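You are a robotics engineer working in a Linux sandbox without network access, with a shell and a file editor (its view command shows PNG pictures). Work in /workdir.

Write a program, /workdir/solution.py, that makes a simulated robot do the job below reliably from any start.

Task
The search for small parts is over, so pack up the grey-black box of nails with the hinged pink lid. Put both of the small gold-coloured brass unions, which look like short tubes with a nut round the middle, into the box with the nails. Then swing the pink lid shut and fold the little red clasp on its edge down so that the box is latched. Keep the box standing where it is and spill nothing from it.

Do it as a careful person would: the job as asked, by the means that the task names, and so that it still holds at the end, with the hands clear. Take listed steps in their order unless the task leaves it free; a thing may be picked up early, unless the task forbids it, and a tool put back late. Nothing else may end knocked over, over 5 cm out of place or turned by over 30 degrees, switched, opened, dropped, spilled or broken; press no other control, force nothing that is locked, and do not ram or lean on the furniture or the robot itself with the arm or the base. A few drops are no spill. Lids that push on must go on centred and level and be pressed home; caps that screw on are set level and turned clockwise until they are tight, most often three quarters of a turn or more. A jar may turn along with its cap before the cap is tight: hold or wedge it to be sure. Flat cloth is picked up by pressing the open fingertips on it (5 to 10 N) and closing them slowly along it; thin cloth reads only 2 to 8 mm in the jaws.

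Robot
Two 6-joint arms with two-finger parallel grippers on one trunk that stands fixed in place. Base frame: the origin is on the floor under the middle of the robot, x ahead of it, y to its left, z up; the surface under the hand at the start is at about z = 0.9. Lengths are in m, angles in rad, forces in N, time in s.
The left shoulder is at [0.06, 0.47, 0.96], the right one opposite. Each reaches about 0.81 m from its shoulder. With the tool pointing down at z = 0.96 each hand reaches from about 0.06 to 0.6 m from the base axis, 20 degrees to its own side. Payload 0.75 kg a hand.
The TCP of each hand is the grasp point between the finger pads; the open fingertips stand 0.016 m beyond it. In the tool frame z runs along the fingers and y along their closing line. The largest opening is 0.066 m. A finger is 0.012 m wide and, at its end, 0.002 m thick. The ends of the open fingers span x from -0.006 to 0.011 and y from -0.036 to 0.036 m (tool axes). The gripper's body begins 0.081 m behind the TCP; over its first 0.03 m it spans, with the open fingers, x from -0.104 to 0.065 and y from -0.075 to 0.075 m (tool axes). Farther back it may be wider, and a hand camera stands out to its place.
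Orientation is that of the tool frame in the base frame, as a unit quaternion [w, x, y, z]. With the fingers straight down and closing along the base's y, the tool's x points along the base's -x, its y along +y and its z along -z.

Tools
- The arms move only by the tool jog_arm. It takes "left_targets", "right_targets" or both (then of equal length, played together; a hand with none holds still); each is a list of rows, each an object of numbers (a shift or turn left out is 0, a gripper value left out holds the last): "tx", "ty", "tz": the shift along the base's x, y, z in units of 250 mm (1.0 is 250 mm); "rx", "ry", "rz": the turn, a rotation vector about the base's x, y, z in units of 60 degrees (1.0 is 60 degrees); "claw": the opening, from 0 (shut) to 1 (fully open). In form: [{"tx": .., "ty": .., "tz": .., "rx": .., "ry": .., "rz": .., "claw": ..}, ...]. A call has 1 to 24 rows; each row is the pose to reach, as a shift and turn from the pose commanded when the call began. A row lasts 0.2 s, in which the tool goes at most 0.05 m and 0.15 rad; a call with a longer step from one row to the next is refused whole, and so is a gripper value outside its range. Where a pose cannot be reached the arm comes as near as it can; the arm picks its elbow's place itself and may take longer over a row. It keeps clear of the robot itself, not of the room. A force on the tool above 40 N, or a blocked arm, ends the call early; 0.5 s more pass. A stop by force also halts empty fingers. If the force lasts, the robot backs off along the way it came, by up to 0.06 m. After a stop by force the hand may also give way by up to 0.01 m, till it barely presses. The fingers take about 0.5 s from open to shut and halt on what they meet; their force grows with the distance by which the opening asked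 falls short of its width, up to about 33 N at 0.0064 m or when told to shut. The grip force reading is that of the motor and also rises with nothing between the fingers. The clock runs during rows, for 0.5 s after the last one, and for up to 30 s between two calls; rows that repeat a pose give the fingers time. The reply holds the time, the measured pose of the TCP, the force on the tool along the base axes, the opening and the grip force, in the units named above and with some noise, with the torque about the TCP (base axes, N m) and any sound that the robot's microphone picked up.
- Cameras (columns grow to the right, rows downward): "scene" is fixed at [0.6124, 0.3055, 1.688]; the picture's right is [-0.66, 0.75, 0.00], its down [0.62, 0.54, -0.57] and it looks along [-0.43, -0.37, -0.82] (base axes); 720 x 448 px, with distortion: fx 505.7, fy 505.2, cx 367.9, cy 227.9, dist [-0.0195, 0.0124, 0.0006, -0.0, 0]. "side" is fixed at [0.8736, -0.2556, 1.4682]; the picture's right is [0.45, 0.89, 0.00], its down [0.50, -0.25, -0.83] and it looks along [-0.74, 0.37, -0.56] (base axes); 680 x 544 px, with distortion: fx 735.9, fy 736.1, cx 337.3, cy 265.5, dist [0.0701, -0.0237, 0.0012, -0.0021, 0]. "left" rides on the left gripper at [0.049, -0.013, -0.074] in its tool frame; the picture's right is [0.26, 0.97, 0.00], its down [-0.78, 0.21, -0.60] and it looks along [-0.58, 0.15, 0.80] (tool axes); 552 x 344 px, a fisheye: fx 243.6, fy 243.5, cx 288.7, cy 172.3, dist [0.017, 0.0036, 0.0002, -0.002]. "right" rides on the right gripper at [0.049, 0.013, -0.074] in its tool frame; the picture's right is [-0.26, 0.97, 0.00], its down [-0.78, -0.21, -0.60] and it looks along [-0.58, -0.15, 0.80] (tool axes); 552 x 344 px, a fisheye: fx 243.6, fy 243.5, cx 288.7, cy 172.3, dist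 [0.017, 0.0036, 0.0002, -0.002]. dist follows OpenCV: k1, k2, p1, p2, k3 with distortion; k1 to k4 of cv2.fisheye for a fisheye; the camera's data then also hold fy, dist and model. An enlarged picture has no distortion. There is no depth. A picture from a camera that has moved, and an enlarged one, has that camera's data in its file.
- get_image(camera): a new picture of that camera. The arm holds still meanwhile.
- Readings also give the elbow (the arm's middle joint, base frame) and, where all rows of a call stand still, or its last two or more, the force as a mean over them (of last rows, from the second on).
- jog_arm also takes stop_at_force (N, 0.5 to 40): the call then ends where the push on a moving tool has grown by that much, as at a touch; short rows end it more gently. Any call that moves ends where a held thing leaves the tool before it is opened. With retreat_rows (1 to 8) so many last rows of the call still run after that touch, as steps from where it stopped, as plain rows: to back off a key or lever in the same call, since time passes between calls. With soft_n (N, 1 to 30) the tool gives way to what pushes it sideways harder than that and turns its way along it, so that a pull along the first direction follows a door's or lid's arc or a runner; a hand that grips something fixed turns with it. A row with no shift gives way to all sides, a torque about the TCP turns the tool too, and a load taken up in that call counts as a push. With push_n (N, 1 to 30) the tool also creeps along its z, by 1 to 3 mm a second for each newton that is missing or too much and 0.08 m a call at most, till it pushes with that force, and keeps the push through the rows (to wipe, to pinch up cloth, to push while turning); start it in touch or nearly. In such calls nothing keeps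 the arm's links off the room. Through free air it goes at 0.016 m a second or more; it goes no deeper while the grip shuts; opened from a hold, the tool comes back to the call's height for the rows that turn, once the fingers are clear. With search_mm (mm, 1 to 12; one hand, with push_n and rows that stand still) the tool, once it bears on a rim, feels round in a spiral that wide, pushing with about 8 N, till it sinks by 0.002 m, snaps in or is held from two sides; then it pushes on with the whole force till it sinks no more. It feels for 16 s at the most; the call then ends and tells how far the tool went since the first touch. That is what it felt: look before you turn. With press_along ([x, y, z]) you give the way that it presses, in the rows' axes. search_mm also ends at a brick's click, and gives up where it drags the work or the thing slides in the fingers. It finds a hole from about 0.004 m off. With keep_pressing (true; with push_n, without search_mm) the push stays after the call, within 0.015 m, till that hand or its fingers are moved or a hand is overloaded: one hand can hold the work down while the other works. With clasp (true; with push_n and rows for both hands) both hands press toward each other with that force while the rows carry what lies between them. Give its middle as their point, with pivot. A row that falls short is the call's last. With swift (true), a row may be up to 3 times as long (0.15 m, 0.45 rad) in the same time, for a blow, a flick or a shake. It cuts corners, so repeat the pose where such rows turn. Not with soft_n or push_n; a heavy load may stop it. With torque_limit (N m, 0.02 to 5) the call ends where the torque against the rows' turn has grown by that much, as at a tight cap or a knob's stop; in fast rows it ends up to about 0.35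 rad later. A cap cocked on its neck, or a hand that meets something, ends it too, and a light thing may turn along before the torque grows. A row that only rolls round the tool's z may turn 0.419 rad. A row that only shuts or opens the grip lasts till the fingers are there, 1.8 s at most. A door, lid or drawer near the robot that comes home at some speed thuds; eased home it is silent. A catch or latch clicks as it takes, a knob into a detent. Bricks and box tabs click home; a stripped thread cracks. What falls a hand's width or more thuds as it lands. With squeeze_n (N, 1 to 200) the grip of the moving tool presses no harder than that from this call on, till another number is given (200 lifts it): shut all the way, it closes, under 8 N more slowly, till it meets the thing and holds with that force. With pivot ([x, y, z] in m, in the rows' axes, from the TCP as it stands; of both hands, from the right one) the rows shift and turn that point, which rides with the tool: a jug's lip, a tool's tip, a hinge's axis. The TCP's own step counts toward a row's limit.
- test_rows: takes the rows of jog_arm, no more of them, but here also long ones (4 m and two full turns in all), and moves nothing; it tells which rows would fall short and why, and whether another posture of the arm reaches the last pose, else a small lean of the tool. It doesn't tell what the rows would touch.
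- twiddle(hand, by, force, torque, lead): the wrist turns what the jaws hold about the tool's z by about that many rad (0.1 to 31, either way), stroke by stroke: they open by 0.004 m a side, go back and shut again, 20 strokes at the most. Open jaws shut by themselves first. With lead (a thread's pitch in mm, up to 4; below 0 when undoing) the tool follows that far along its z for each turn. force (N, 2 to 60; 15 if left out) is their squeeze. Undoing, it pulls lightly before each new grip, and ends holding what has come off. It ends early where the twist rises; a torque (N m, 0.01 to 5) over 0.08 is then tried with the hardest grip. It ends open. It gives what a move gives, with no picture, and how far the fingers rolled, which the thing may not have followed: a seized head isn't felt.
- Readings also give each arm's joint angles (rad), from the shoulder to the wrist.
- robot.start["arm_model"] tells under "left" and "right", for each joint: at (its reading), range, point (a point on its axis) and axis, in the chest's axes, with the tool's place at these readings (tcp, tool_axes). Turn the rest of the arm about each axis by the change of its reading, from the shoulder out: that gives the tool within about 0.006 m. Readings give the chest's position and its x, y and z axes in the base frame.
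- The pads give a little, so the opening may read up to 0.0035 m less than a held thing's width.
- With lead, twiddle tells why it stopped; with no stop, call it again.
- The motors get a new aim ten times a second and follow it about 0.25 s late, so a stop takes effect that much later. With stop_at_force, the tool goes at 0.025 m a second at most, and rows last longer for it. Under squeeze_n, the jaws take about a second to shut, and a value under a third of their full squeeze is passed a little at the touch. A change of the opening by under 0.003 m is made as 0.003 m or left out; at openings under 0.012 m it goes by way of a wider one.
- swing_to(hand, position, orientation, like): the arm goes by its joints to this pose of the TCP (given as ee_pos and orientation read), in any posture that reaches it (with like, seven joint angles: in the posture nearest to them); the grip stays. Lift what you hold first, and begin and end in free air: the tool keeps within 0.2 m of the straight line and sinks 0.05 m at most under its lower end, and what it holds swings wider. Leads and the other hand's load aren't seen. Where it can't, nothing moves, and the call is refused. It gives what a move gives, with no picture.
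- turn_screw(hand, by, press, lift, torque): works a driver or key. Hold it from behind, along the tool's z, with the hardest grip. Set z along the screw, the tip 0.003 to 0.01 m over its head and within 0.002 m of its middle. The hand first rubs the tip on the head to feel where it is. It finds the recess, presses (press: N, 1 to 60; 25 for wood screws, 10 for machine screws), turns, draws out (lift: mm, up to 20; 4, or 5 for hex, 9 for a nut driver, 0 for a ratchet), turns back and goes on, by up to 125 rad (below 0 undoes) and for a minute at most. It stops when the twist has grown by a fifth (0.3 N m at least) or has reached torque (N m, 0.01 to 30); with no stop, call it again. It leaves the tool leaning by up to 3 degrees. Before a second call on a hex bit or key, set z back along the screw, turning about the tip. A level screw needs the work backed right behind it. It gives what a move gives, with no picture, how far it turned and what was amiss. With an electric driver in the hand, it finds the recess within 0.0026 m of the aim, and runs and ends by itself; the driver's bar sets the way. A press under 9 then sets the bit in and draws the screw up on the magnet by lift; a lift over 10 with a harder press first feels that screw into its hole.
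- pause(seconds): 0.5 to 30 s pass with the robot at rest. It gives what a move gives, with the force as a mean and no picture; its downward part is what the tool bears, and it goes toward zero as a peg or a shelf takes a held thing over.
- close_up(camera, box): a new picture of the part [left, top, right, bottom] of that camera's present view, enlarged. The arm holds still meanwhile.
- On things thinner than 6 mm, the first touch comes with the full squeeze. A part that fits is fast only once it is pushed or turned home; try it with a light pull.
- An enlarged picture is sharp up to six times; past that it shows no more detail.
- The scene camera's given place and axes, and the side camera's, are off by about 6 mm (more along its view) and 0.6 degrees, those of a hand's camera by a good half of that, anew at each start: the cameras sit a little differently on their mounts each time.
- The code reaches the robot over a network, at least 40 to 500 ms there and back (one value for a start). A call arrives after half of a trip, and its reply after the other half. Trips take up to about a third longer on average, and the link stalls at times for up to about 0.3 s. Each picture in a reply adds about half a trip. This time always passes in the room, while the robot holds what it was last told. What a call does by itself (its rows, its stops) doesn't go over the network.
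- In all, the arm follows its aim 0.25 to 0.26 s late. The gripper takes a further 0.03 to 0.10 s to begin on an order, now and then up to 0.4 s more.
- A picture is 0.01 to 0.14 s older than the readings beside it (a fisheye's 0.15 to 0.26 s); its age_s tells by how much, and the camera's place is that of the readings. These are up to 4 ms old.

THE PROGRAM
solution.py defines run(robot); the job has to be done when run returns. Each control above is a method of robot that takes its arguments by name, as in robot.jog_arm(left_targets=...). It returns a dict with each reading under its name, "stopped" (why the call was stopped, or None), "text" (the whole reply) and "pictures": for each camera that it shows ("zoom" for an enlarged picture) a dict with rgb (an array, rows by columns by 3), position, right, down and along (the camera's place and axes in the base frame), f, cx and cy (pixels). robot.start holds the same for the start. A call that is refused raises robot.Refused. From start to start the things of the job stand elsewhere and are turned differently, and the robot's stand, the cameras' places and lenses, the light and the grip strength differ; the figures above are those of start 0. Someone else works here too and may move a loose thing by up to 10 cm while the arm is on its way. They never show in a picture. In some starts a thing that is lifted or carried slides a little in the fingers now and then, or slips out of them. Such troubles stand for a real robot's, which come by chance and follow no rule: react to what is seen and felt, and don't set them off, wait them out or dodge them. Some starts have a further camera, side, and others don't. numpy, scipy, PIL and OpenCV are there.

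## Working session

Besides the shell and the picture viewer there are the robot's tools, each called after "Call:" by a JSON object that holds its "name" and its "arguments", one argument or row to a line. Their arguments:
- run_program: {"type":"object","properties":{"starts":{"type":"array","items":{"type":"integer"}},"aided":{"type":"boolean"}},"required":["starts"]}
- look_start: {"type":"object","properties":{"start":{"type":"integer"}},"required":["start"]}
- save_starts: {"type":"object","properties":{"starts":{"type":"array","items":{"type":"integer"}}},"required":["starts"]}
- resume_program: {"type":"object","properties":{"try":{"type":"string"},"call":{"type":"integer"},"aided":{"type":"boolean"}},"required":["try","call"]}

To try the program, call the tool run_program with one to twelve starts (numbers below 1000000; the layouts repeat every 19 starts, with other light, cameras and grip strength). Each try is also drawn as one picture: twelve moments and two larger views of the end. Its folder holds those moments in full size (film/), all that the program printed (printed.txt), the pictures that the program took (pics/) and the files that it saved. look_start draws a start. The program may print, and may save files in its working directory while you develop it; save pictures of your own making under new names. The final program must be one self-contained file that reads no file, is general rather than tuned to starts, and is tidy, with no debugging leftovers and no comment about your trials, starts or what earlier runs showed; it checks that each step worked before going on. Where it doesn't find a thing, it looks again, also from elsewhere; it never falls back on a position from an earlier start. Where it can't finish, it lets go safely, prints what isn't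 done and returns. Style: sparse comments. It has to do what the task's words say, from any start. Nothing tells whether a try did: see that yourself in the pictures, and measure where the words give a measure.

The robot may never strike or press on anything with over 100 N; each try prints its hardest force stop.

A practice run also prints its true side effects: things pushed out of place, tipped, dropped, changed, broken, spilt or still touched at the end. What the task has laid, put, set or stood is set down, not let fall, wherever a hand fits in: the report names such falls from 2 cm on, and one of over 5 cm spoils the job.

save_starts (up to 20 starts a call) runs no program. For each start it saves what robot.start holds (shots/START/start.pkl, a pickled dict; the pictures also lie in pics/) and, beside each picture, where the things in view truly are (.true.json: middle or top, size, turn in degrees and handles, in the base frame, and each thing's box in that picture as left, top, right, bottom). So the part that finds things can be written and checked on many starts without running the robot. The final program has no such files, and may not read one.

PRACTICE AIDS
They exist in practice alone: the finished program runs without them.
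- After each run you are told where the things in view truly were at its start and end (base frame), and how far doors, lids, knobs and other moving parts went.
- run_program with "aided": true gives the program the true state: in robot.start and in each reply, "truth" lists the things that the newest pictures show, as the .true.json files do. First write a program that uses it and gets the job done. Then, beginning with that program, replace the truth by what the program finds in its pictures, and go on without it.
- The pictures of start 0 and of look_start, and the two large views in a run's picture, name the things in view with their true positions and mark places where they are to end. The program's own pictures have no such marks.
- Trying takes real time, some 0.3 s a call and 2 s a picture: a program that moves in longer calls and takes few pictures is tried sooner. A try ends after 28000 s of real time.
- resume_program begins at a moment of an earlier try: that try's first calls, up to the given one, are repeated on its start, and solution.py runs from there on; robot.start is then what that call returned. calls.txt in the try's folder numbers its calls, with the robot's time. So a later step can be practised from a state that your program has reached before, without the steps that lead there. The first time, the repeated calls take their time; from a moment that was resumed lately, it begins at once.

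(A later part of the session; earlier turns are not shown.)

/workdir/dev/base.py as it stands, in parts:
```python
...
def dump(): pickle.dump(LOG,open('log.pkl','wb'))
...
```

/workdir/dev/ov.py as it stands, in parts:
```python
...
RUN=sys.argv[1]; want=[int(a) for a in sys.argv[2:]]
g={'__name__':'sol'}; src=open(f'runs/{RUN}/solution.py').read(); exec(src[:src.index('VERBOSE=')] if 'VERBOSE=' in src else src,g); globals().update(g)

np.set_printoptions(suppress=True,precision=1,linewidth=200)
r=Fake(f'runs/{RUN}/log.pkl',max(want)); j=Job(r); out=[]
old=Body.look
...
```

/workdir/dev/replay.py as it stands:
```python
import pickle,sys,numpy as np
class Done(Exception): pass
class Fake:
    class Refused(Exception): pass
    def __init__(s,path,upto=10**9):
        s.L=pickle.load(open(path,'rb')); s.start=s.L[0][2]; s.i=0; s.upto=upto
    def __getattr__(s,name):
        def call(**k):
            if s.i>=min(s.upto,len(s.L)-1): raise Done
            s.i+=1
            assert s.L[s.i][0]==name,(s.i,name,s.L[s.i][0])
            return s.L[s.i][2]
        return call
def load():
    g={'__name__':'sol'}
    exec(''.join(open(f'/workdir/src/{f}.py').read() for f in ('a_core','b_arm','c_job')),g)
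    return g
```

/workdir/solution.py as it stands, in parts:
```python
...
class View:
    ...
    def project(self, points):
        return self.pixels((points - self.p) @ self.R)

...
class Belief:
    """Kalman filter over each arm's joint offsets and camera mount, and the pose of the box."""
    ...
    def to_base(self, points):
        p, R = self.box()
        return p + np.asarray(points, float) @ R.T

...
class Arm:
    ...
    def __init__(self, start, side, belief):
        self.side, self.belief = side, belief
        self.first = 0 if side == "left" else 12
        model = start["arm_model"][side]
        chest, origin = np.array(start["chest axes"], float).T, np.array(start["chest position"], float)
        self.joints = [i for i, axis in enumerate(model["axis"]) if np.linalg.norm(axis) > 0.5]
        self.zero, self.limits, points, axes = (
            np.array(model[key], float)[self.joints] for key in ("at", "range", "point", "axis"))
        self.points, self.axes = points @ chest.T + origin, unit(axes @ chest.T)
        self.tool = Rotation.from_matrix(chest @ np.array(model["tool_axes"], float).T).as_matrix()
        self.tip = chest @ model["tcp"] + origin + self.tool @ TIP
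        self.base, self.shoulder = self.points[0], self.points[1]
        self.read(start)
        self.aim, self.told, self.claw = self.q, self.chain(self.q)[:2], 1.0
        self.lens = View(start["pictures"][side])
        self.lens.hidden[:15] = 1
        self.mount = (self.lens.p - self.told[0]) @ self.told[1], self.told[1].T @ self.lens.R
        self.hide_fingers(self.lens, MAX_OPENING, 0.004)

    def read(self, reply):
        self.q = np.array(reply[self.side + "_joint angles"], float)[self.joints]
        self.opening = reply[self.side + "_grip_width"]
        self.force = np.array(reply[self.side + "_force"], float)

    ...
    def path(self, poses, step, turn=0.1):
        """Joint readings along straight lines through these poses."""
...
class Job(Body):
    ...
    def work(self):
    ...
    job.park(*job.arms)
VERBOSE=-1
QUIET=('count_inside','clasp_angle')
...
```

Call:
{"name": "run_program", "arguments": {
  "starts": [0,1,2,3,6,7,8,9],
  "aided": true
}}

```text
start 0: the program ran to its end; ended at 247 s after 121 calls; force stops 0; side effects: none; picture: runs/032_start0/film.png
truly, at the start (base frame, m): brass union middle [0.422, 0.201, 0.906], turned 118.0 degrees; nail box middle [0.359, -0.03, 0.917], turned -90.0 degrees; brass union middle [0.323, -0.183, 0.906], turned 96.0 degrees; nail box lid middle [0.454, -0.03, 0.935], turned to 166.0 degrees (shut 0.0, open 166.0); nail box clasp middle [0.507, -0.03, 0.953], turned to 60.0 degrees (shut 0.0, open 60.0); rusty nail middle [0.339, 0.034, 0.914], turned -65.0 degrees; rusty nail middle [0.343, 0.025, 0.917], turned -128.0 degrees; rusty nail middle [0.328, 0.032, 0.906], turned -88.0 degrees; rusty nail middle [0.359, 0.033, 0.916], turned 45.0 degrees; rusty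 nail middle [0.338, 0.03, 0.909], turned -124.0 degrees; rusty nail middle [0.352, 0.029, 0.913], turned 120.0 degrees; rusty nail middle [0.349, 0.029, 0.91], turned 67.0 degrees; rusty nail middle [0.339, 0.03, 0.906], turned 93.0 degrees; rusty nail middle [0.348, 0.027, 0.906], turned -85.0 degrees; rusty nail middle [0.366, 0.027, 0.913], turned -77.0 degrees; rusty nail middle [0.358, 0.029, 0.909], turned -106.0 degrees
truly, at the end (base frame, m): brass union middle [0.338, -0.101, 0.915], turned 161.0 degrees; nail box middle [0.365, -0.031, 0.917], turned -91.0 degrees; brass union middle [0.399, -0.118, 0.911], turned 89.0 degrees; nail box lid middle [0.366, -0.031, 0.946], turned to -0.0 degrees (shut 0.0, open 166.0); nail box clasp middle [0.319, -0.03, 0.933], turned to -0.0 degrees (shut 0.0, open 60.0); vice jaw middle [0.234, -0.65, 0.97], slid to 0.0 (shut 0.0, open 0.08); vice screw bar middle [0.16, -0.65, 0.946], turned to 0.0 degrees (shut 0.0, open 200.0); rusty nail middle [0.361, -0.096, 0.912], turned 114.0 degrees; rusty nail middle [0.348, -0.096, 0.91], turned -119.0 degrees; rusty nail middle [0.347, -0.094, 0.906], turned 90.0 degrees; rusty nail middle [0.381, -0.097, 0.911], turned 91.0 degrees; rusty nail middle [0.338, -0.092, 0.906], turned -88.0 degrees; rusty nail middle [0.366, -0.093, 0.906], turned 92.0 degrees; rusty nail middle [0.368, -0.092, 0.912], turned -71.0 degrees; rusty nail middle [0.39, -0.1, 0.91], turned -122.0 degrees; rusty nail middle [0.365, -0.091, 0.909], turned -108.0 degrees
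truly, parts that move: nail box lid turns from 0 (shut) to 166 (open) degrees: 166 at the start, -0 to 166 on the way, -0 at the end; nail box clasp turns from 0 (shut) to 60 (open) degrees: 60 at the start, -0 to 60 on the way, -0 at the end; vice jaw slides from 0 (shut) to 80 (open) mm: 0 at the start, 0 to 0 on the way, 0 at the end; vice screw bar turns from 0 (shut) to 200 (open) degrees: 0 at the start, 0 to 0 on the way, 0 at the end
[50] count_inside [array([-25.6, -69.2,  18. ])]
   N 70 [24,-61,10] 8->42
[75] count_inside [array([-27.8, -70.1,  18. ]), array([ 29.3, -84.7,  18. ])]
[75] plan_lid left (1, 0.75, 0, 1)
   >> 87 ['heard: thud']
   N 90 [-1,6,16] 18->73
   N 93 [2,-61,10] 32->54
   N 104 [-1,6,16] 18->69
   N 106 [-1,6,16] 18->56
   N 110 [-1,6,16] 18->53
   >> 110 ['heard: click']
   N 112 [-1,6,16] 18->49
   LOOK FAILED r False [(65, 68, 0.2), (99, 128, 5.2)] box [357.3 -37.6 900. ] -2.4
[120] clasp_angle 1
Both unions are in the box, and the box is shut and latched.

start 1: the program ran to its end; ended at 289 s after 161 calls; force stops 0; side effects: none; picture: runs/032_start1/film.png
truly, at the start (base frame, m): brass union middle [0.385, 0.223, 0.906], turned -132.0 degrees; nail box middle [0.359, -0.03, 0.917], turned -90.0 degrees; brass union middle [0.351, -0.216, 0.906], turned 177.0 degrees; nail box lid middle [0.454, -0.03, 0.935], turned to 166.0 degrees (shut 0.0, open 166.0); nail box clasp middle [0.507, -0.03, 0.953], turned to 60.0 degrees (shut 0.0, open 60.0); rusty nail middle [0.339, 0.034, 0.914], turned -65.0 degrees; rusty nail middle [0.343, 0.025, 0.917], turned -128.0 degrees; rusty nail middle [0.359, 0.033, 0.916], turned 45.0 degrees; rusty nail middle [0.328, 0.032, 0.906], turned -88.0 degrees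; rusty nail middle [0.338, 0.03, 0.909], turned -124.0 degrees; rusty nail middle [0.352, 0.029, 0.913], turned 120.0 degrees; rusty nail middle [0.349, 0.029, 0.91], turned 67.0 degrees; rusty nail middle [0.339, 0.03, 0.906], turned 93.0 degrees; rusty nail middle [0.366, 0.027, 0.913], turned -77.0 degrees; rusty nail middle [0.348, 0.027, 0.906], turned -85.0 degrees; rusty nail middle [0.358, 0.029, 0.909], turned -106.0 degrees
truly, at the end (base frame, m): nail box middle [0.362, -0.031, 0.917], turned -91.0 degrees; nail box lid middle [0.363, -0.031, 0.946], turned to -0.0 degrees (shut 0.0, open 166.0); nail box clasp middle [0.315, -0.03, 0.933], turned to -0.0 degrees (shut 0.0, open 60.0); vice jaw middle [0.234, -0.65, 0.97], slid to 0.0 (shut 0.0, open 0.08); vice screw bar middle [0.16, -0.65, 0.946], turned to 0.0 degrees (shut 0.0, open 200.0); counting scale tare button middle [0.584, -0.205, 0.919], slid to -0.0 (shut 0.0, open 0.002); steel parts dish middle [0.65, -0.37, 0.921], turned -90.0 degrees; sponge middle [0.65, -0.55, 0.916]
truly, parts that move: nail box lid turns from 0 (shut) to 166 (open) degrees: 166 at the start, -0 to 166 on the way, -0 at the end; nail box clasp turns from 0 (shut) to 60 (open) degrees: 60 at the start, -0 to 60 on the way, -0 at the end; vice jaw slides from 0 (shut) to 80 (open) mm: 0 at the start, 0 to 0 on the way, 0 at the end; vice screw bar turns from 0 (shut) to 200 (open) degrees: 0 at the start, 0 to 0 on the way, 0 at the end; counting scale tare button slides from 0 (shut) to 2 (open) mm: -0 at the start, -0 to -0 on the way, -0 at the end
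   N 35 [-4,-56,9] 66->88
[39] count_inside [array([-24.6, -67. ,  18. ])]
   LOOK FAILED l False [(37, 67, 3.9)] box [359.3 -28.4 900. ] 0.1
   LOOK FAILED l False [(38, 75, 1.1)] box [359.2 -28.9 900.8] 0.1
   N 67 [2,-61,10] 32->53 [-2,-65,13] 4->85
[71] count_inside []
[115] plan_lid left (1, 0.75, 0, 1)
   >> 127 ['heard: thud']
   N 134 [-1,6,16] 18->68
   N 143 [-1,6,16] 18->81
   N 145 [-1,6,16] 18->78 [2,-4,9] 4->25
   N 153 [-1,6,16] 18->55
   >> 153 ['heard: click']
[160] clasp_angle 0
Both unions are in the box, and the box is shut and latched.

start 2: the program ran to its end; ended at 230 s after 114 calls; force stops 0; side effects: none; picture: runs/032_start2/film.png
truly, at the start (base frame, m): brass union middle [0.33, 0.119, 0.906], turned -164.0 degrees; nail box middle [0.359, -0.03, 0.917], turned -90.0 degrees; brass union middle [0.463, -0.224, 0.906], turned -179.0 degrees; nail box lid middle [0.454, -0.03, 0.935], turned to 166.0 degrees (shut 0.0, open 166.0); nail box clasp middle [0.507, -0.03, 0.953], turned to 60.0 degrees (shut 0.0, open 60.0); rusty nail middle [0.339, 0.034, 0.914], turned -65.0 degrees; rusty nail middle [0.343, 0.025, 0.917], turned -128.0 degrees; rusty nail middle [0.337, -0.079, 0.91], turned -128.0 degrees; rusty nail middle [0.332, -0.093, 0.906], turned -87.0 degrees; rusty nail middle [0.343, -0.096, 0.91], turned -120.0 degrees; rusty nail middle [0.328, 0.032, 0.906], turned -88.0 degrees; rusty nail middle [0.359, 0.033, 0.916], turned 45.0 degrees; rusty nail middle [0.338, 0.03, 0.909], turned -124.0 degrees; rusty nail middle [0.341, -0.094, 0.906], turned 91.0 degrees; rusty nail middle [0.357, -0.095, 0.913], turned 116.0 degrees; rusty nail middle [0.352, 0.03, 0.913], turned 120.0 degrees
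truly, at the end (base frame, m): brass union middle [0.335, -0.1, 0.914], turned -165.0 degrees; nail box middle [0.362, -0.031, 0.917], turned -91.0 degrees; brass union middle [0.372, -0.098, 0.921], turned -166.0 degrees; nail box lid middle [0.363, -0.031, 0.946], turned to -0.0 degrees (shut 0.0, open 166.0); nail box clasp middle [0.316, -0.03, 0.933], turned to -0.0 degrees (shut 0.0, open 60.0); vice jaw middle [0.235, -0.65, 0.97], slid to 0.0 (shut 0.0, open 0.08); vice screw bar middle [0.16, -0.65, 0.946], turned to 0.0 degrees (shut 0.0, open 200.0); rusty nail middle [0.358, -0.097, 0.912], turned 118.0 degrees; rusty nail middle [0.347, -0.098, 0.91], turned -116.0 degrees; rusty nail middle [0.344, -0.094, 0.906], turned 90.0 degrees; rusty nail middle [0.377, -0.097, 0.912], turned 98.0 degrees; rusty nail middle [0.334, -0.093, 0.906], turned -88.0 degrees; rusty nail middle [0.364, -0.093, 0.906], turned 93.0 degrees; rusty nail middle [0.366, -0.092, 0.912], turned -69.0 degrees; rusty nail middle [0.389, -0.099, 0.911], turned -119.0 degrees; rusty nail middle [0.363, -0.092, 0.909], turned -106.0 degrees
truly, parts that move: nail box lid turns from 0 (shut) to 166 (open) degrees: 166 at the start, -0 to 166 on the way, -0 at the end; nail box clasp turns from 0 (shut) to 60 (open) degrees: 60 at the start, -0 to 60 on the way, -0 at the end; vice jaw slides from 0 (shut) to 80 (open) mm: 0 at the start, 0 to 0 on the way, 0 at the end; vice screw bar turns from 0 (shut) to 200 (open) degrees: 0 at the start, 0 to 0 on the way, 0 at the end; counting scale tare button slides from 0 (shut) to 2 (open) mm: -0 at the start, -0 to -0 on the way, -0 at the end
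[45] count_inside [array([-25.1, -63.5,  18. ])]
   N 65 [20,-53,13] 118->153
[69] count_inside [array([-24.9, -68.2,  18. ]), array([  8.9, -67.4,  18. ])]
[69] plan_lid left (1, 0.75, 0, 1)
   >> 82 ['heard: thud']
   N 85 [-1,6,16] 18->60
   N 98 [-1,6,16] 18->54
   >> 106 ['heard: click']
[113] clasp_angle 1
Both unions are in the box, and the box is shut and latched.

start 3: the program ran to its end; ended at 226 s after 117 calls; force stops 0; side effects: nail tipped; picture: runs/032_start3/film.png
truly, at the start (base frame, m): brass union middle [0.476, 0.153, 0.906], turned 37.0 degrees; nail box middle [0.359, -0.03, 0.917], turned -90.0 degrees; brass union middle [0.324, -0.199, 0.906], turned -114.0 degrees; nail box lid middle [0.454, -0.03, 0.935], turned to 166.0 degrees (shut 0.0, open 166.0); nail box clasp middle [0.507, -0.03, 0.953], turned to 60.0 degrees (shut 0.0, open 60.0); rusty nail middle [0.339, 0.034, 0.914], turned -65.0 degrees; rusty nail middle [0.343, 0.025, 0.917], turned -128.0 degrees; rusty nail middle [0.359, 0.033, 0.916], turned 45.0 degrees; rusty nail middle [0.338, 0.03, 0.909], turned -124.0 degrees; rusty nail middle [0.328, 0.032, 0.906], turned -88.0 degrees; rusty nail middle [0.352, 0.03, 0.913], turned 120.0 degrees; rusty nail middle [0.343, -0.096, 0.91], turned -120.0 degrees; rusty nail middle [0.332, -0.093, 0.906], turned -87.0 degrees; rusty nail middle [0.349, 0.029, 0.91], turned 67.0 degrees; rusty nail middle [0.337, -0.079, 0.91], turned -128.0 degrees; rusty nail middle [0.339, 0.03, 0.906], turned 93.0 degrees
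truly, at the end (base frame, m): brass union middle [0.34, -0.104, 0.917], turned -10.0 degrees; nail box middle [0.361, -0.031, 0.917], turned -91.0 degrees; brass union middle [0.367, -0.117, 0.916], turned -102.0 degrees; nail box lid middle [0.362, -0.031, 0.946], turned to -0.0 degrees (shut 0.0, open 166.0); nail box clasp middle [0.314, -0.03, 0.933], turned to -0.0 degrees (shut 0.0, open 60.0); vice jaw middle [0.235, -0.65, 0.97], slid to 0.0 (shut 0.0, open 0.08); vice screw bar middle [0.16, -0.65, 0.946], turned to 0.0 degrees (shut 0.0, open 200.0); rusty nail middle [0.358, -0.103, 0.912], turned 131.0 degrees; rusty nail middle [0.338, -0.097, 0.91], turned -120.0 degrees; rusty nail middle [0.342, -0.094, 0.906], turned 89.0 degrees; rusty nail middle [0.377, -0.097, 0.912], turned 97.0 degrees; rusty nail middle [0.333, -0.093, 0.906], turned -88.0 degrees; rusty nail middle [0.366, -0.094, 0.912], turned -62.0 degrees; rusty nail middle [0.362, -0.093, 0.906], turned 92.0 degrees; rusty nail middle [0.355, -0.087, 0.909], turned 70.0 degrees; rusty nail middle [0.36, -0.092, 0.909], turned -107.0 degrees
truly, parts that move: nail box lid turns from 0 (shut) to 166 (open) degrees: 166 at the start, -0 to 166 on the way, -0 at the end; nail box clasp turns from 0 (shut) to 60 (open) degrees: 60 at the start, -0 to 60 on the way, -0 at the end; vice jaw slides from 0 (shut) to 80 (open) mm: 0 at the start, 0 to 0 on the way, 0 at the end; vice screw bar turns from 0 (shut) to 200 (open) degrees: 0 at the start, 0 to 0 on the way, 0 at the end
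   N 45 [-4,-56,9] 66->44 [2,-61,10] 32->57
[49] count_inside [array([-20.9, -71.9,  18. ])]
   N 68 [-2,-65,13] 4->46 [5,-62,13] 177->136 [24,-61,10] 8->103 [20,-53,13] 118->47 [24,-61,10] 8->24
   N 69 [24,-61,10] 8->103 [24,-61,10] 8->24
[72] count_inside [array([-22.1, -71.6,  18. ]), array([  4. , -83.9,  18. ])]
[72] plan_lid left (1, 0.75, 0, 1)
   >> 84 ['heard: thud']
   N 91 [-1,6,16] 18->74
   N 102 [-1,6,16] 18->70
   N 104 [-1,6,16] 18->67
   >> 107 ['heard: click']
   N 108 [-1,6,16] 18->54
   N 110 [-1,6,16] 18->50
[116] clasp_angle 1
Both unions are in the box, and the box is shut and latched.

start 6: the program ran to its end; ended at 268 s after 146 calls; force stops 0; side effects: none; picture: runs/032_start6/film.png
truly, at the start (base frame, m): brass union middle [0.292, 0.22, 0.906], turned 113.0 degrees; nail box middle [0.359, -0.03, 0.917], turned -90.0 degrees; brass union middle [0.318, -0.181, 0.906], turned 15.0 degrees; nail box lid middle [0.454, -0.03, 0.935], turned to 166.0 degrees (shut 0.0, open 166.0); nail box clasp middle [0.507, -0.03, 0.953], turned to 60.0 degrees (shut 0.0, open 60.0); rusty nail middle [0.337, -0.079, 0.91], turned -128.0 degrees; rusty nail middle [0.332, -0.093, 0.906], turned -87.0 degrees; rusty nail middle [0.339, 0.034, 0.914], turned -65.0 degrees; rusty nail middle [0.343, -0.096, 0.91], turned -120.0 degrees; rusty nail middle [0.343, 0.025, 0.917], turned -128.0 degrees; rusty nail middle [0.357, -0.095, 0.913], turned 116.0 degrees; rusty nail middle [0.341, -0.094, 0.906], turned 91.0 degrees; rusty nail middle [0.359, 0.033, 0.916], turned 45.0 degrees; rusty nail middle [0.355, -0.086, 0.909], turned 67.0 degrees; rusty nail middle [0.364, -0.092, 0.913], turned -69.0 degrees; rusty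 nail middle [0.328, 0.032, 0.906], turned -88.0 degrees
truly, at the end (base frame, m): brass union middle [0.345, -0.098, 0.917], turned 165.0 degrees; nail box middle [0.362, -0.03, 0.917], turned -91.0 degrees; brass union middle [0.373, -0.096, 0.921], turned 13.0 degrees; nail box lid middle [0.364, -0.03, 0.946], turned to -0.0 degrees (shut 0.0, open 166.0); nail box clasp middle [0.316, -0.029, 0.933], turned to -0.0 degrees (shut 0.0, open 60.0); vice jaw middle [0.235, -0.65, 0.97], slid to 0.0 (shut 0.0, open 0.08); vice screw bar middle [0.16, -0.65, 0.946], turned to 0.0 degrees (shut 0.0, open 200.0); rusty nail middle [0.358, -0.095, 0.912], turned 120.0 degrees; rusty nail middle [0.344, -0.094, 0.909], turned -123.0 degrees; rusty nail middle [0.344, -0.093, 0.906], turned 90.0 degrees; rusty nail middle [0.378, -0.096, 0.912], turned 98.0 degrees; rusty nail middle [0.335, -0.092, 0.906], turned -88.0 degrees; rusty nail middle [0.366, -0.091, 0.912], turned -68.0 degrees; rusty nail middle [0.389, -0.098, 0.911], turned -119.0 degrees; rusty nail middle [0.364, -0.09, 0.909], turned -106.0 degrees; rusty nail middle [0.358, -0.085, 0.909], turned 69.0 degrees
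truly, parts that move: nail box lid turns from 0 (shut) to 166 (open) degrees: 166 at the start, -0 to 166 on the way, -0 at the end; nail box clasp turns from 0 (shut) to 60 (open) degrees: 60 at the start, -0 to 60 on the way, -0 at the end; vice jaw slides from 0 (shut) to 80 (open) mm: 0 at the start, 0 to 0 on the way, 0 at the end; vice screw bar turns from 0 (shut) to 200 (open) degrees: 0 at the start, 0 to 0 on the way, 0 at the end; counting scale tare button slides from 0 (shut) to 2 (open) mm: -0 at the start, -0 to -0 on the way, -0 at the end
[39] count_inside [array([-18.5, -67.3,  18. ])]
   N 60 [24,-66,13] 81->108
[64] count_inside []
[100] plan_lid left (1, 0.75, 0, 1)
   >> 112 ['heard: thud']
   N 119 [-1,6,16] 18->74
   N 128 [-1,6,16] 18->82
   N 132 [-1,6,16] 18->79
   >> 138 ['heard: click']
[145] clasp_angle 1
Both unions are in the box, and the box is shut and latched.
   N 146 [2,-61,10] 32->55

start 7: the program ran to its end; ended at 270 s after 148 calls; force stops 0; side effects: none; picture: runs/032_start7/film.png
truly, at the start (base frame, m): brass union middle [0.459, 0.125, 0.906], turned 20.0 degrees; nail box middle [0.359, -0.03, 0.917], turned -90.0 degrees; brass union middle [0.496, -0.213, 0.906], turned 62.0 degrees; nail box lid middle [0.454, -0.03, 0.935], turned to 166.0 degrees (shut 0.0, open 166.0); nail box clasp middle [0.507, -0.03, 0.953], turned to 60.0 degrees (shut 0.0, open 60.0); rusty nail middle [0.339, 0.034, 0.914], turned -65.0 degrees; rusty nail middle [0.343, 0.025, 0.917], turned -128.0 degrees; rusty nail middle [0.328, 0.032, 0.906], turned -88.0 degrees; rusty nail middle [0.359, 0.033, 0.916], turned 45.0 degrees; rusty nail middle [0.338, 0.03, 0.909], turned -124.0 degrees; rusty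 nail middle [0.357, -0.095, 0.913], turned 116.0 degrees; rusty nail middle [0.343, -0.096, 0.91], turned -120.0 degrees; rusty nail middle [0.352, 0.029, 0.913], turned 120.0 degrees; rusty nail middle [0.349, 0.029, 0.91], turned 67.0 degrees; rusty nail middle [0.339, 0.03, 0.906], turned 93.0 degrees; rusty nail middle [0.364, -0.092, 0.913], turned -69.0 degrees
truly, at the end (base frame, m): brass union middle [0.334, -0.1, 0.915], turned 2.0 degrees; nail box middle [0.361, -0.03, 0.917], turned -91.0 degrees; brass union middle [0.373, -0.101, 0.919], turned 83.0 degrees; nail box lid middle [0.362, -0.03, 0.946], turned to -0.0 degrees (shut 0.0, open 166.0); nail box clasp middle [0.315, -0.028, 0.933], turned to -0.0 degrees (shut 0.0, open 60.0); vice jaw middle [0.234, -0.65, 0.97], slid to 0.0 (shut 0.0, open 0.08); vice screw bar middle [0.16, -0.65, 0.946], turned to 0.0 degrees (shut 0.0, open 200.0); rusty nail middle [0.357, -0.096, 0.912], turned 119.0 degrees; rusty nail middle [0.344, -0.094, 0.909], turned -121.0 degrees; rusty nail middle [0.343, -0.093, 0.906], turned 90.0 degrees; rusty nail middle [0.38, -0.096, 0.911], turned 92.0 degrees; rusty nail middle [0.333, -0.091, 0.906], turned -88.0 degrees; rusty nail middle [0.365, -0.091, 0.912], turned -68.0 degrees; rusty nail middle [0.362, -0.09, 0.909], turned -106.0 degrees; rusty nail middle [0.356, -0.085, 0.909], turned 68.0 degrees; rusty nail middle [0.353, -0.09, 0.906], turned -85.0 degrees
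truly, parts that move: nail box lid turns from 0 (shut) to 166 (open) degrees: 166 at the start, -0 to 166 on the way, -0 at the end; nail box clasp turns from 0 (shut) to 60 (open) degrees: 60 at the start, -0 to 60 on the way, -0 at the end; vice jaw slides from 0 (shut) to 80 (open) mm: 0 at the start, 0 to 0 on the way, 0 at the end; vice screw bar turns from 0 (shut) to 200 (open) degrees: 0 at the start, 0 to 0 on the way, 0 at the end; counting scale tare button slides from 0 (shut) to 2 (open) mm: -0 at the start, -0 to -0 on the way, -0 at the end
[40] count_inside [array([-28. , -67.7,  18. ])]
   N 64 [5,-62,13] 177->71 [24,-61,10] 8->44
[68] count_inside [array([ 11. , -70.9,  18. ])]
[107] plan_lid left (1, 0.75, 0, 1)
   >> 119 ['heard: thud']
   N 122 [-1,6,16] 18->61
   N 136 [-1,6,16] 18->55
   >> 140 ['heard: click']
[147] clasp_angle 2
Both unions are in the box, and the box is shut and latched.
   N 148 [2,-61,10] 32->56

start 8: the program ran to its end; ended at 254 s after 109 calls; force stops 0; side effects: none; picture: runs/032_start8/film.png
truly, at the start (base frame, m): brass union middle [0.295, 0.067, 0.906], turned 93.0 degrees; nail box middle [0.358, -0.08, 0.917], turned -90.0 degrees; brass union middle [0.367, -0.244, 0.906], turned 104.0 degrees; nail box lid middle [0.454, -0.08, 0.935], turned to 166.0 degrees (shut 0.0, open 166.0); nail box clasp middle [0.507, -0.08, 0.953], turned to 60.0 degrees (shut 0.0, open 60.0); rusty nail middle [0.357, -0.145, 0.913], turned 116.0 degrees; rusty nail middle [0.343, -0.146, 0.91], turned -120.0 degrees; rusty nail middle [0.339, -0.016, 0.914], turned -65.0 degrees; rusty nail middle [0.337, -0.129, 0.91], turned -128.0 degrees; rusty nail middle [0.343, -0.025, 0.917],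 turned -128.0 degrees; rusty nail middle [0.332, -0.143, 0.906], turned -87.0 degrees; rusty nail middle [0.364, -0.142, 0.913], turned -69.0 degrees; rusty nail middle [0.341, -0.144, 0.906], turned 91.0 degrees; rusty nail middle [0.355, -0.136, 0.909], turned 67.0 degrees; rusty nail middle [0.359, -0.017, 0.916], turned 45.0 degrees; rusty nail middle [0.361, -0.141, 0.91], turned -104.0 degrees
truly, at the end (base frame, m): brass union middle [0.342, -0.159, 0.916], turned 160.0 degrees; nail box middle [0.363, -0.08, 0.917], turned -91.0 degrees; brass union middle [0.373, -0.153, 0.919], turned 86.0 degrees; nail box lid middle [0.364, -0.08, 0.946], turned to -0.0 degrees (shut 0.0, open 166.0); nail box clasp middle [0.316, -0.079, 0.933], turned to -0.0 degrees (shut 0.0, open 60.0); vice jaw middle [0.234, -0.7, 0.97], slid to 0.0 (shut 0.0, open 0.08); rusty nail middle [0.353, -0.151, 0.912], turned 125.0 degrees; rusty nail middle [0.342, -0.143, 0.906], turned 88.0 degrees; rusty nail middle [0.341, -0.143, 0.909], turned -133.0 degrees; rusty nail middle [0.355, -0.142, 0.91], turned 69.0 degrees; rusty nail middle [0.334, -0.142, 0.906], turned -88.0 degrees; rusty nail middle [0.366, -0.144, 0.913], turned -65.0 degrees; rusty nail middle [0.379, -0.146, 0.911], turned 95.0 degrees; rusty nail middle [0.364, -0.142, 0.906], turned 93.0 degrees; rusty nail middle [0.364, -0.141, 0.91], turned -105.0 degrees; rusty nail middle [0.354, -0.14, 0.906], turned -85.0 degrees
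truly, parts that move: nail box lid turns from 0 (shut) to 166 (open) degrees: 166 at the start, -0 to 166 on the way, -0 at the end; nail box clasp turns from 0 (shut) to 60 (open) degrees: 60 at the start, -0 to 60 on the way, -0 at the end; vice jaw slides from 0 (shut) to 80 (open) mm: 0 at the start, 0 to 0 on the way, 0 at the end
   N 35 [-4,-56,9] 66->44
[39] count_inside [array([-21. , -76.3,  18. ])]
[65] count_inside [array([-21.1, -77.1,  18. ]), array([  9.6, -71.7,  18. ])]
[65] plan_lid left (1, 0.75, 0, 1)
   >> 77 ['heard: thud']
   N 84 [-1,6,16] 18->74
   N 93 [-1,6,16] 18->55
   >> 101 ['heard: click']
[108] clasp_angle 1
Both unions are in the box, and the box is shut and latched.

start 9: the program ran to its end; ended at 353 s after 163 calls; force stops 0; side effects: none; picture: runs/032_start9/film.png
truly, at the start (base frame, m): brass union middle [0.335, 0.156, 0.906], turned 113.0 degrees; nail box middle [0.359, -0.03, 0.917], turned -90.0 degrees; brass union middle [0.381, -0.324, 0.906], turned 123.0 degrees; nail box lid middle [0.454, -0.03, 0.935], turned to 166.0 degrees (shut 0.0, open 166.0); nail box clasp middle [0.507, -0.03, 0.953], turned to 60.0 degrees (shut 0.0, open 60.0); rusty nail middle [0.339, 0.034, 0.914], turned -65.0 degrees; rusty nail middle [0.343, 0.025, 0.917], turned -128.0 degrees; rusty nail middle [0.359, 0.033, 0.916], turned 45.0 degrees; rusty nail middle [0.328, 0.032, 0.906], turned -88.0 degrees; rusty nail middle [0.338, 0.03, 0.909], turned -124.0 degrees; rusty nail middle [0.352, 0.03, 0.913], turned 120.0 degrees; rusty nail middle [0.349, 0.029, 0.91], turned 67.0 degrees; rusty nail middle [0.339, 0.03, 0.906], turned 93.0 degrees; rusty nail middle [0.366, 0.027, 0.913], turned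 -77.0 degrees; rusty nail middle [0.348, 0.027, 0.906], turned -85.0 degrees; rusty nail middle [0.358, 0.029, 0.909], turned -106.0 degrees
truly, at the end (base frame, m): brass union middle [0.342, -0.102, 0.917], turned 155.0 degrees; nail box middle [0.361, -0.032, 0.917], turned -91.0 degrees; brass union middle [0.365, -0.113, 0.917], turned 91.0 degrees; nail box lid middle [0.362, -0.032, 0.946], turned to -0.0 degrees (shut 0.0, open 166.0); nail box clasp middle [0.315, -0.031, 0.933], turned to -0.0 degrees (shut 0.0, open 60.0); vice jaw middle [0.235, -0.65, 0.97], slid to 0.0 (shut 0.0, open 0.08); vice screw bar middle [0.16, -0.65, 0.946], turned to 0.0 degrees (shut 0.0, open 200.0); rusty nail middle [0.357, -0.1, 0.913], turned 128.0 degrees; rusty nail middle [0.342, -0.095, 0.909], turned -128.0 degrees; rusty nail middle [0.378, -0.099, 0.912], turned 96.0 degrees; rusty nail middle [0.333, -0.094, 0.906], turned -88.0 degrees; rusty nail middle [0.367, -0.093, 0.912], turned -65.0 degrees; rusty nail middle [0.361, -0.093, 0.909], turned -107.0 degrees; rusty nail middle [0.356, -0.087, 0.909], turned 69.0 degrees; rusty nail middle [0.384, -0.093, 0.91], turned -111.0 degrees; rusty nail middle [0.339, -0.08, 0.91], turned -129.0 degrees
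truly, parts that move: nail box lid turns from 0 (shut) to 166 (open) degrees: 166 at the start, -0 to 166 on the way, -0 at the end; nail box clasp turns from 0 (shut) to 60 (open) degrees: 60 at the start, -0 to 60 on the way, -0 at the end; vice jaw slides from 0 (shut) to 80 (open) mm: 0 at the start, 0 to 0 on the way, 0 at the end; vice screw bar turns from 0 (shut) to 200 (open) degrees: 0 at the start, 0 to 0 on the way, 0 at the end; counting scale tare button slides from 0 (shut) to 2 (open) mm: -0 at the start, -0 to -0 on the way, -0 at the end
   N 37 [-16,-66,10] 46->2 [-4,-56,9] 66->45
[41] count_inside [array([-20.5, -68.2,  18. ])]
   N 71 [16,-65,12] 5->44 [2,-61,10] 32->56 [20,-53,13] 118->163
[76] count_inside []
[123] plan_lid left (1, 0.75, 0, 1)
   >> 135 ['heard: thud']
   N 138 [-1,6,16] 18->73
   N 151 [-1,6,16] 18->69
   >> 155 ['heard: click']
   N 156 [-1,6,16] 18->66
   N 157 [-1,6,16] 18->53
[162] clasp_angle 1
Both unions are in the box, and the box is shut and latched.
```

```bash
cd /workdir; cat > dev/ins.py <<'E'
import sys,pickle; sys.path.insert(0,'dev')
from replay import *
import cv2
out=[]; store=[]
for RUN in sys.argv[1:]:
    g={'__name__':'sol'}; src=open(f'runs/{RUN}/solution.py').read(); exec(src[:src.index('VERBOSE=')],g)
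    r=Fake(f'runs/{RUN}/log.pkl'); j=g['Job'](r)
    old=g['Job'].count_inside
    def ci(s,arm):
        k=[]; ob=s.study_box
        s.study_box=lambda *a,**kw:(k.append(ob(*a,**kw)),k[-1])[1]
        old(s,arm); del s.study_box; v=k[-1]
        pic=r.L[r.i][2]['pictures'][arm.side]
        store.append(dict(run=RUN,i=r.i,pic=pic,p=v.p,R=v.R,x=s.belief.x.copy(),truth=[t for t in r.L[r.i][2].get('truth',[]) if 'union' in t['name']],n=len(s.inside),delivered=s.delivered))
    g['Job'].count_inside=ci
    def stop(s): raise Done
    g['Job'].shut_lid=stop
    try: j.work()
    except Done: pass
    except Exception as e: print(RUN,repr(e))
pickle.dump(store,open('dev/ins.pkl','wb')); print(len(store))
E
time python3 dev/ins.py $(cd runs; ls -d 032_*)
cat > dev/ins2.py <<'E'
import sys,pickle; sys.path.insert(0,'dev')
from replay import *
import cv2
globals().update(load())
out=[]
for s in pickle.load(open('dev/ins.pkl','rb')):
    v=View(s['pic']); v.p,v.R=s['p'],s['R']; b=Belief(); b.x=s['x']
    c=v.project(b.to_base([0,-0.065,0.018])).astype(int); im=cv2.getRectSubPix(v.rgb,(110,110),tuple(map(float,c)))
    im=cv2.resize(im,None,fx=2.6,fy=2.6,interpolation=cv2.INTER_CUBIC).clip(0,255).astype(np.uint8)
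    cv2.putText(im,f"{s['run'][4:]} {s['n']}/{s['delivered']}",(3,15),0,0.5,(0,255,0)); out.append(im)
out+=[0*out[0]]*(-len(out)%6)
cv2.imwrite('v/a.png',np.vstack([np.hstack(out[i:i+6]) for i in range(0,len(out),6)])[...,::-1])
E
python3 dev/ins2.py
```

```text
16
real	2m10.487s
user	2m9.222s
sys	0m1.456s
```

View /workdir/v/a.png

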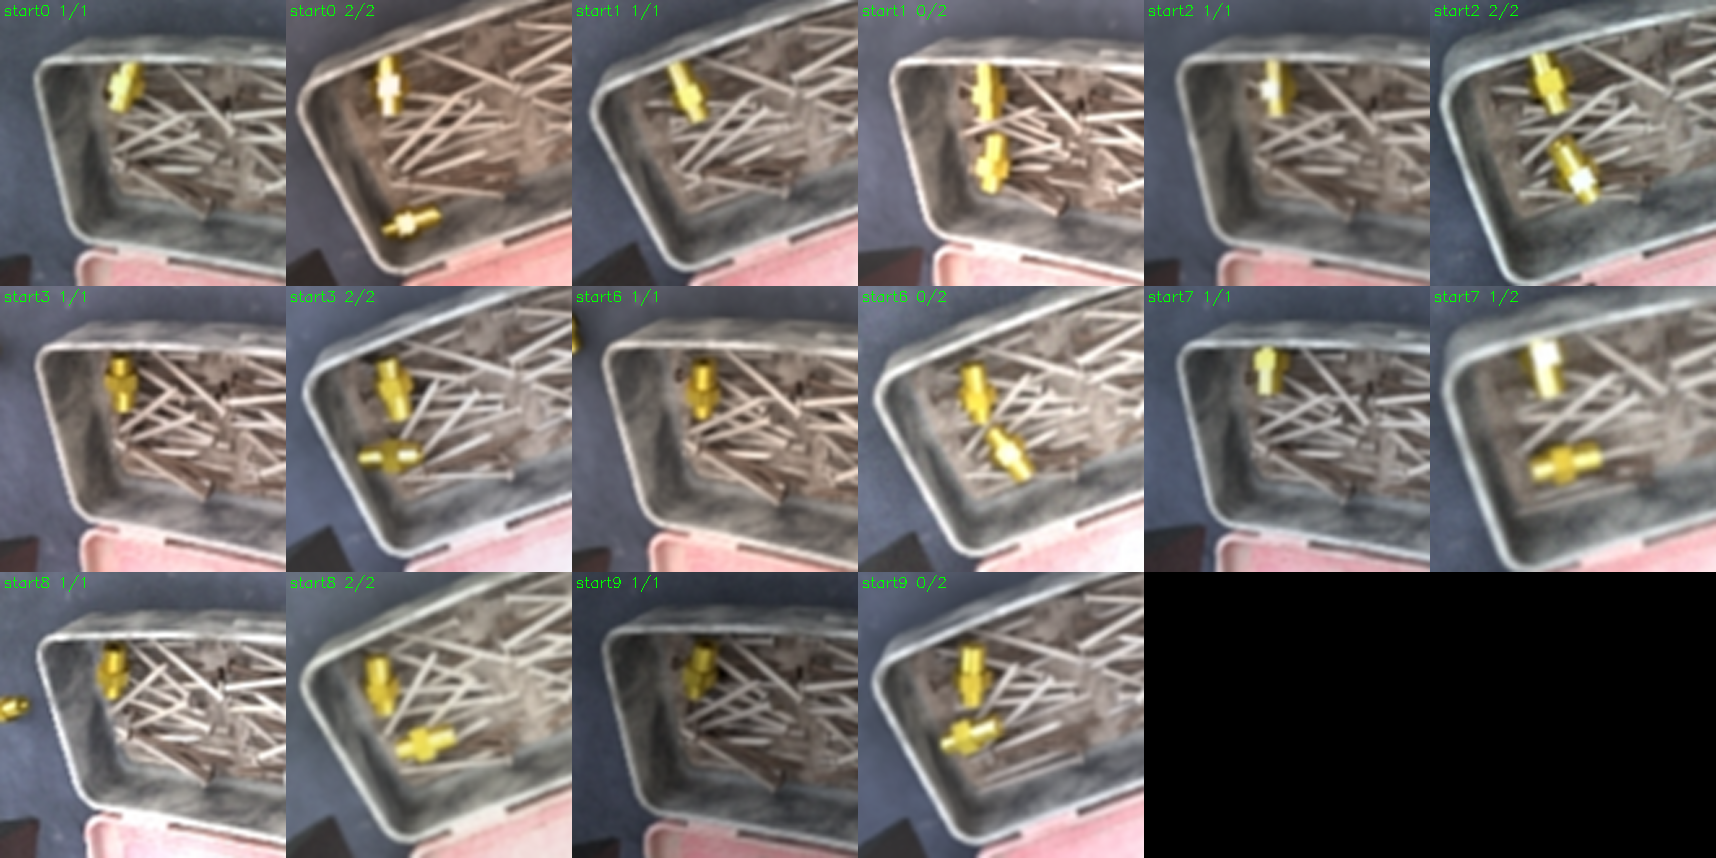

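```bash
cd /workdir; nproc; cat > dev/heap.py <<'E'
import pickle,numpy as np,cv2
T=pickle.load(open('runs/018_start1/things.pkl','rb'))
k=7; im=np.full((int(100*k),int(215*k),3),255,np.uint8)
P=lambda x,y:(int((y*1e3+107)*k),int((x*1e3+50)*k))
cv2.rectangle(im,P(-.0446,-.1025),P(.0446,.1025),(0,0,0),1); cv2.rectangle(im,P(-.0406,-.0975),P(.0406,.0975),(0,0,0),1)
for y in range(-90,91,10): cv2.putText(im,str(y),P(.048,y/1e3-.002),0,.4,(0,0,0))
for x in range(-40,41,10): cv2.putText(im,str(x),P(x/1e3,-.107),0,.4,(0,0,0))
L=[(np.array(c)-[0.359,-0.03,0.9],t,n) for (n,c),t in T.items() if 'box' not in n and 'vice' not in n and 'union' not in n]
for p,t,n in sorted(L,key=lambda e:e[0][2]):
    if abs(p[0])>.05: continue
    a=np.radians(t['yaw']); d=np.array([np.cos(a),np.sin(a)])*t['size'][0]/2
    c=cv2.applyColorMap(np.uint8([[np.clip((p[2]-.004)/.014,0,1)*255]]),cv2.COLORMAP_JET)[0,0].tolist()
    if n=='rusty nail':
        cv2.line(im,P(*(p[:2]-d)),P(*(p[:2]+d)),c,int(2.4*k)); cv2.putText(im,f"{p[2]*1e3:.0f}/{t['tilt']}",P(*p[:2]),0,.45,(0,0,0),1)
    else: cv2.circle(im,P(*p[:2]),int(t['size'][0]*500*k),c,2)
    if p[1]<-.035: print(n,(p*1e3).round(),t['yaw'],t['tilt'],t['size'])
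cv2.imwrite('v/a.png',im)
E
python3 dev/heap.py
```

```text
2
rusty nail [ -4. -56.   9.] 67.0 66 [0.05, 0.006, 0.006]
rusty nail [ 19. -60.   9.] 61.0 1 [0.045, 0.006, 0.006]
rusty nail [  2. -61.  10.] -104.0 32 [0.05, 0.006, 0.006]
rusty nail [-16. -66.  10.] -120.0 46 [0.045, 0.006, 0.006]
rusty nail [ 24. -61.  10.] -117.0 8 [0.045, 0.006, 0.006]
rusty nail [-22. -49.  10.] -128.0 88 [0.05, 0.006, 0.006]
rusty nail [ 16. -65.  12.] 96.0 5 [0.045, 0.006, 0.006]
rusty nail [  5. -62.  13.] -69.0 177 [0.045, 0.006, 0.006]
rusty nail [ -2. -65.  13.] 116.0 4 [0.045, 0.006, 0.006]
rusty nail [ 20. -53.  13.] 68.0 118 [0.05, 0.006, 0.006]
rusty nail [ 24. -66.  13.] -130.0 81 [0.05, 0.006, 0.006]
```

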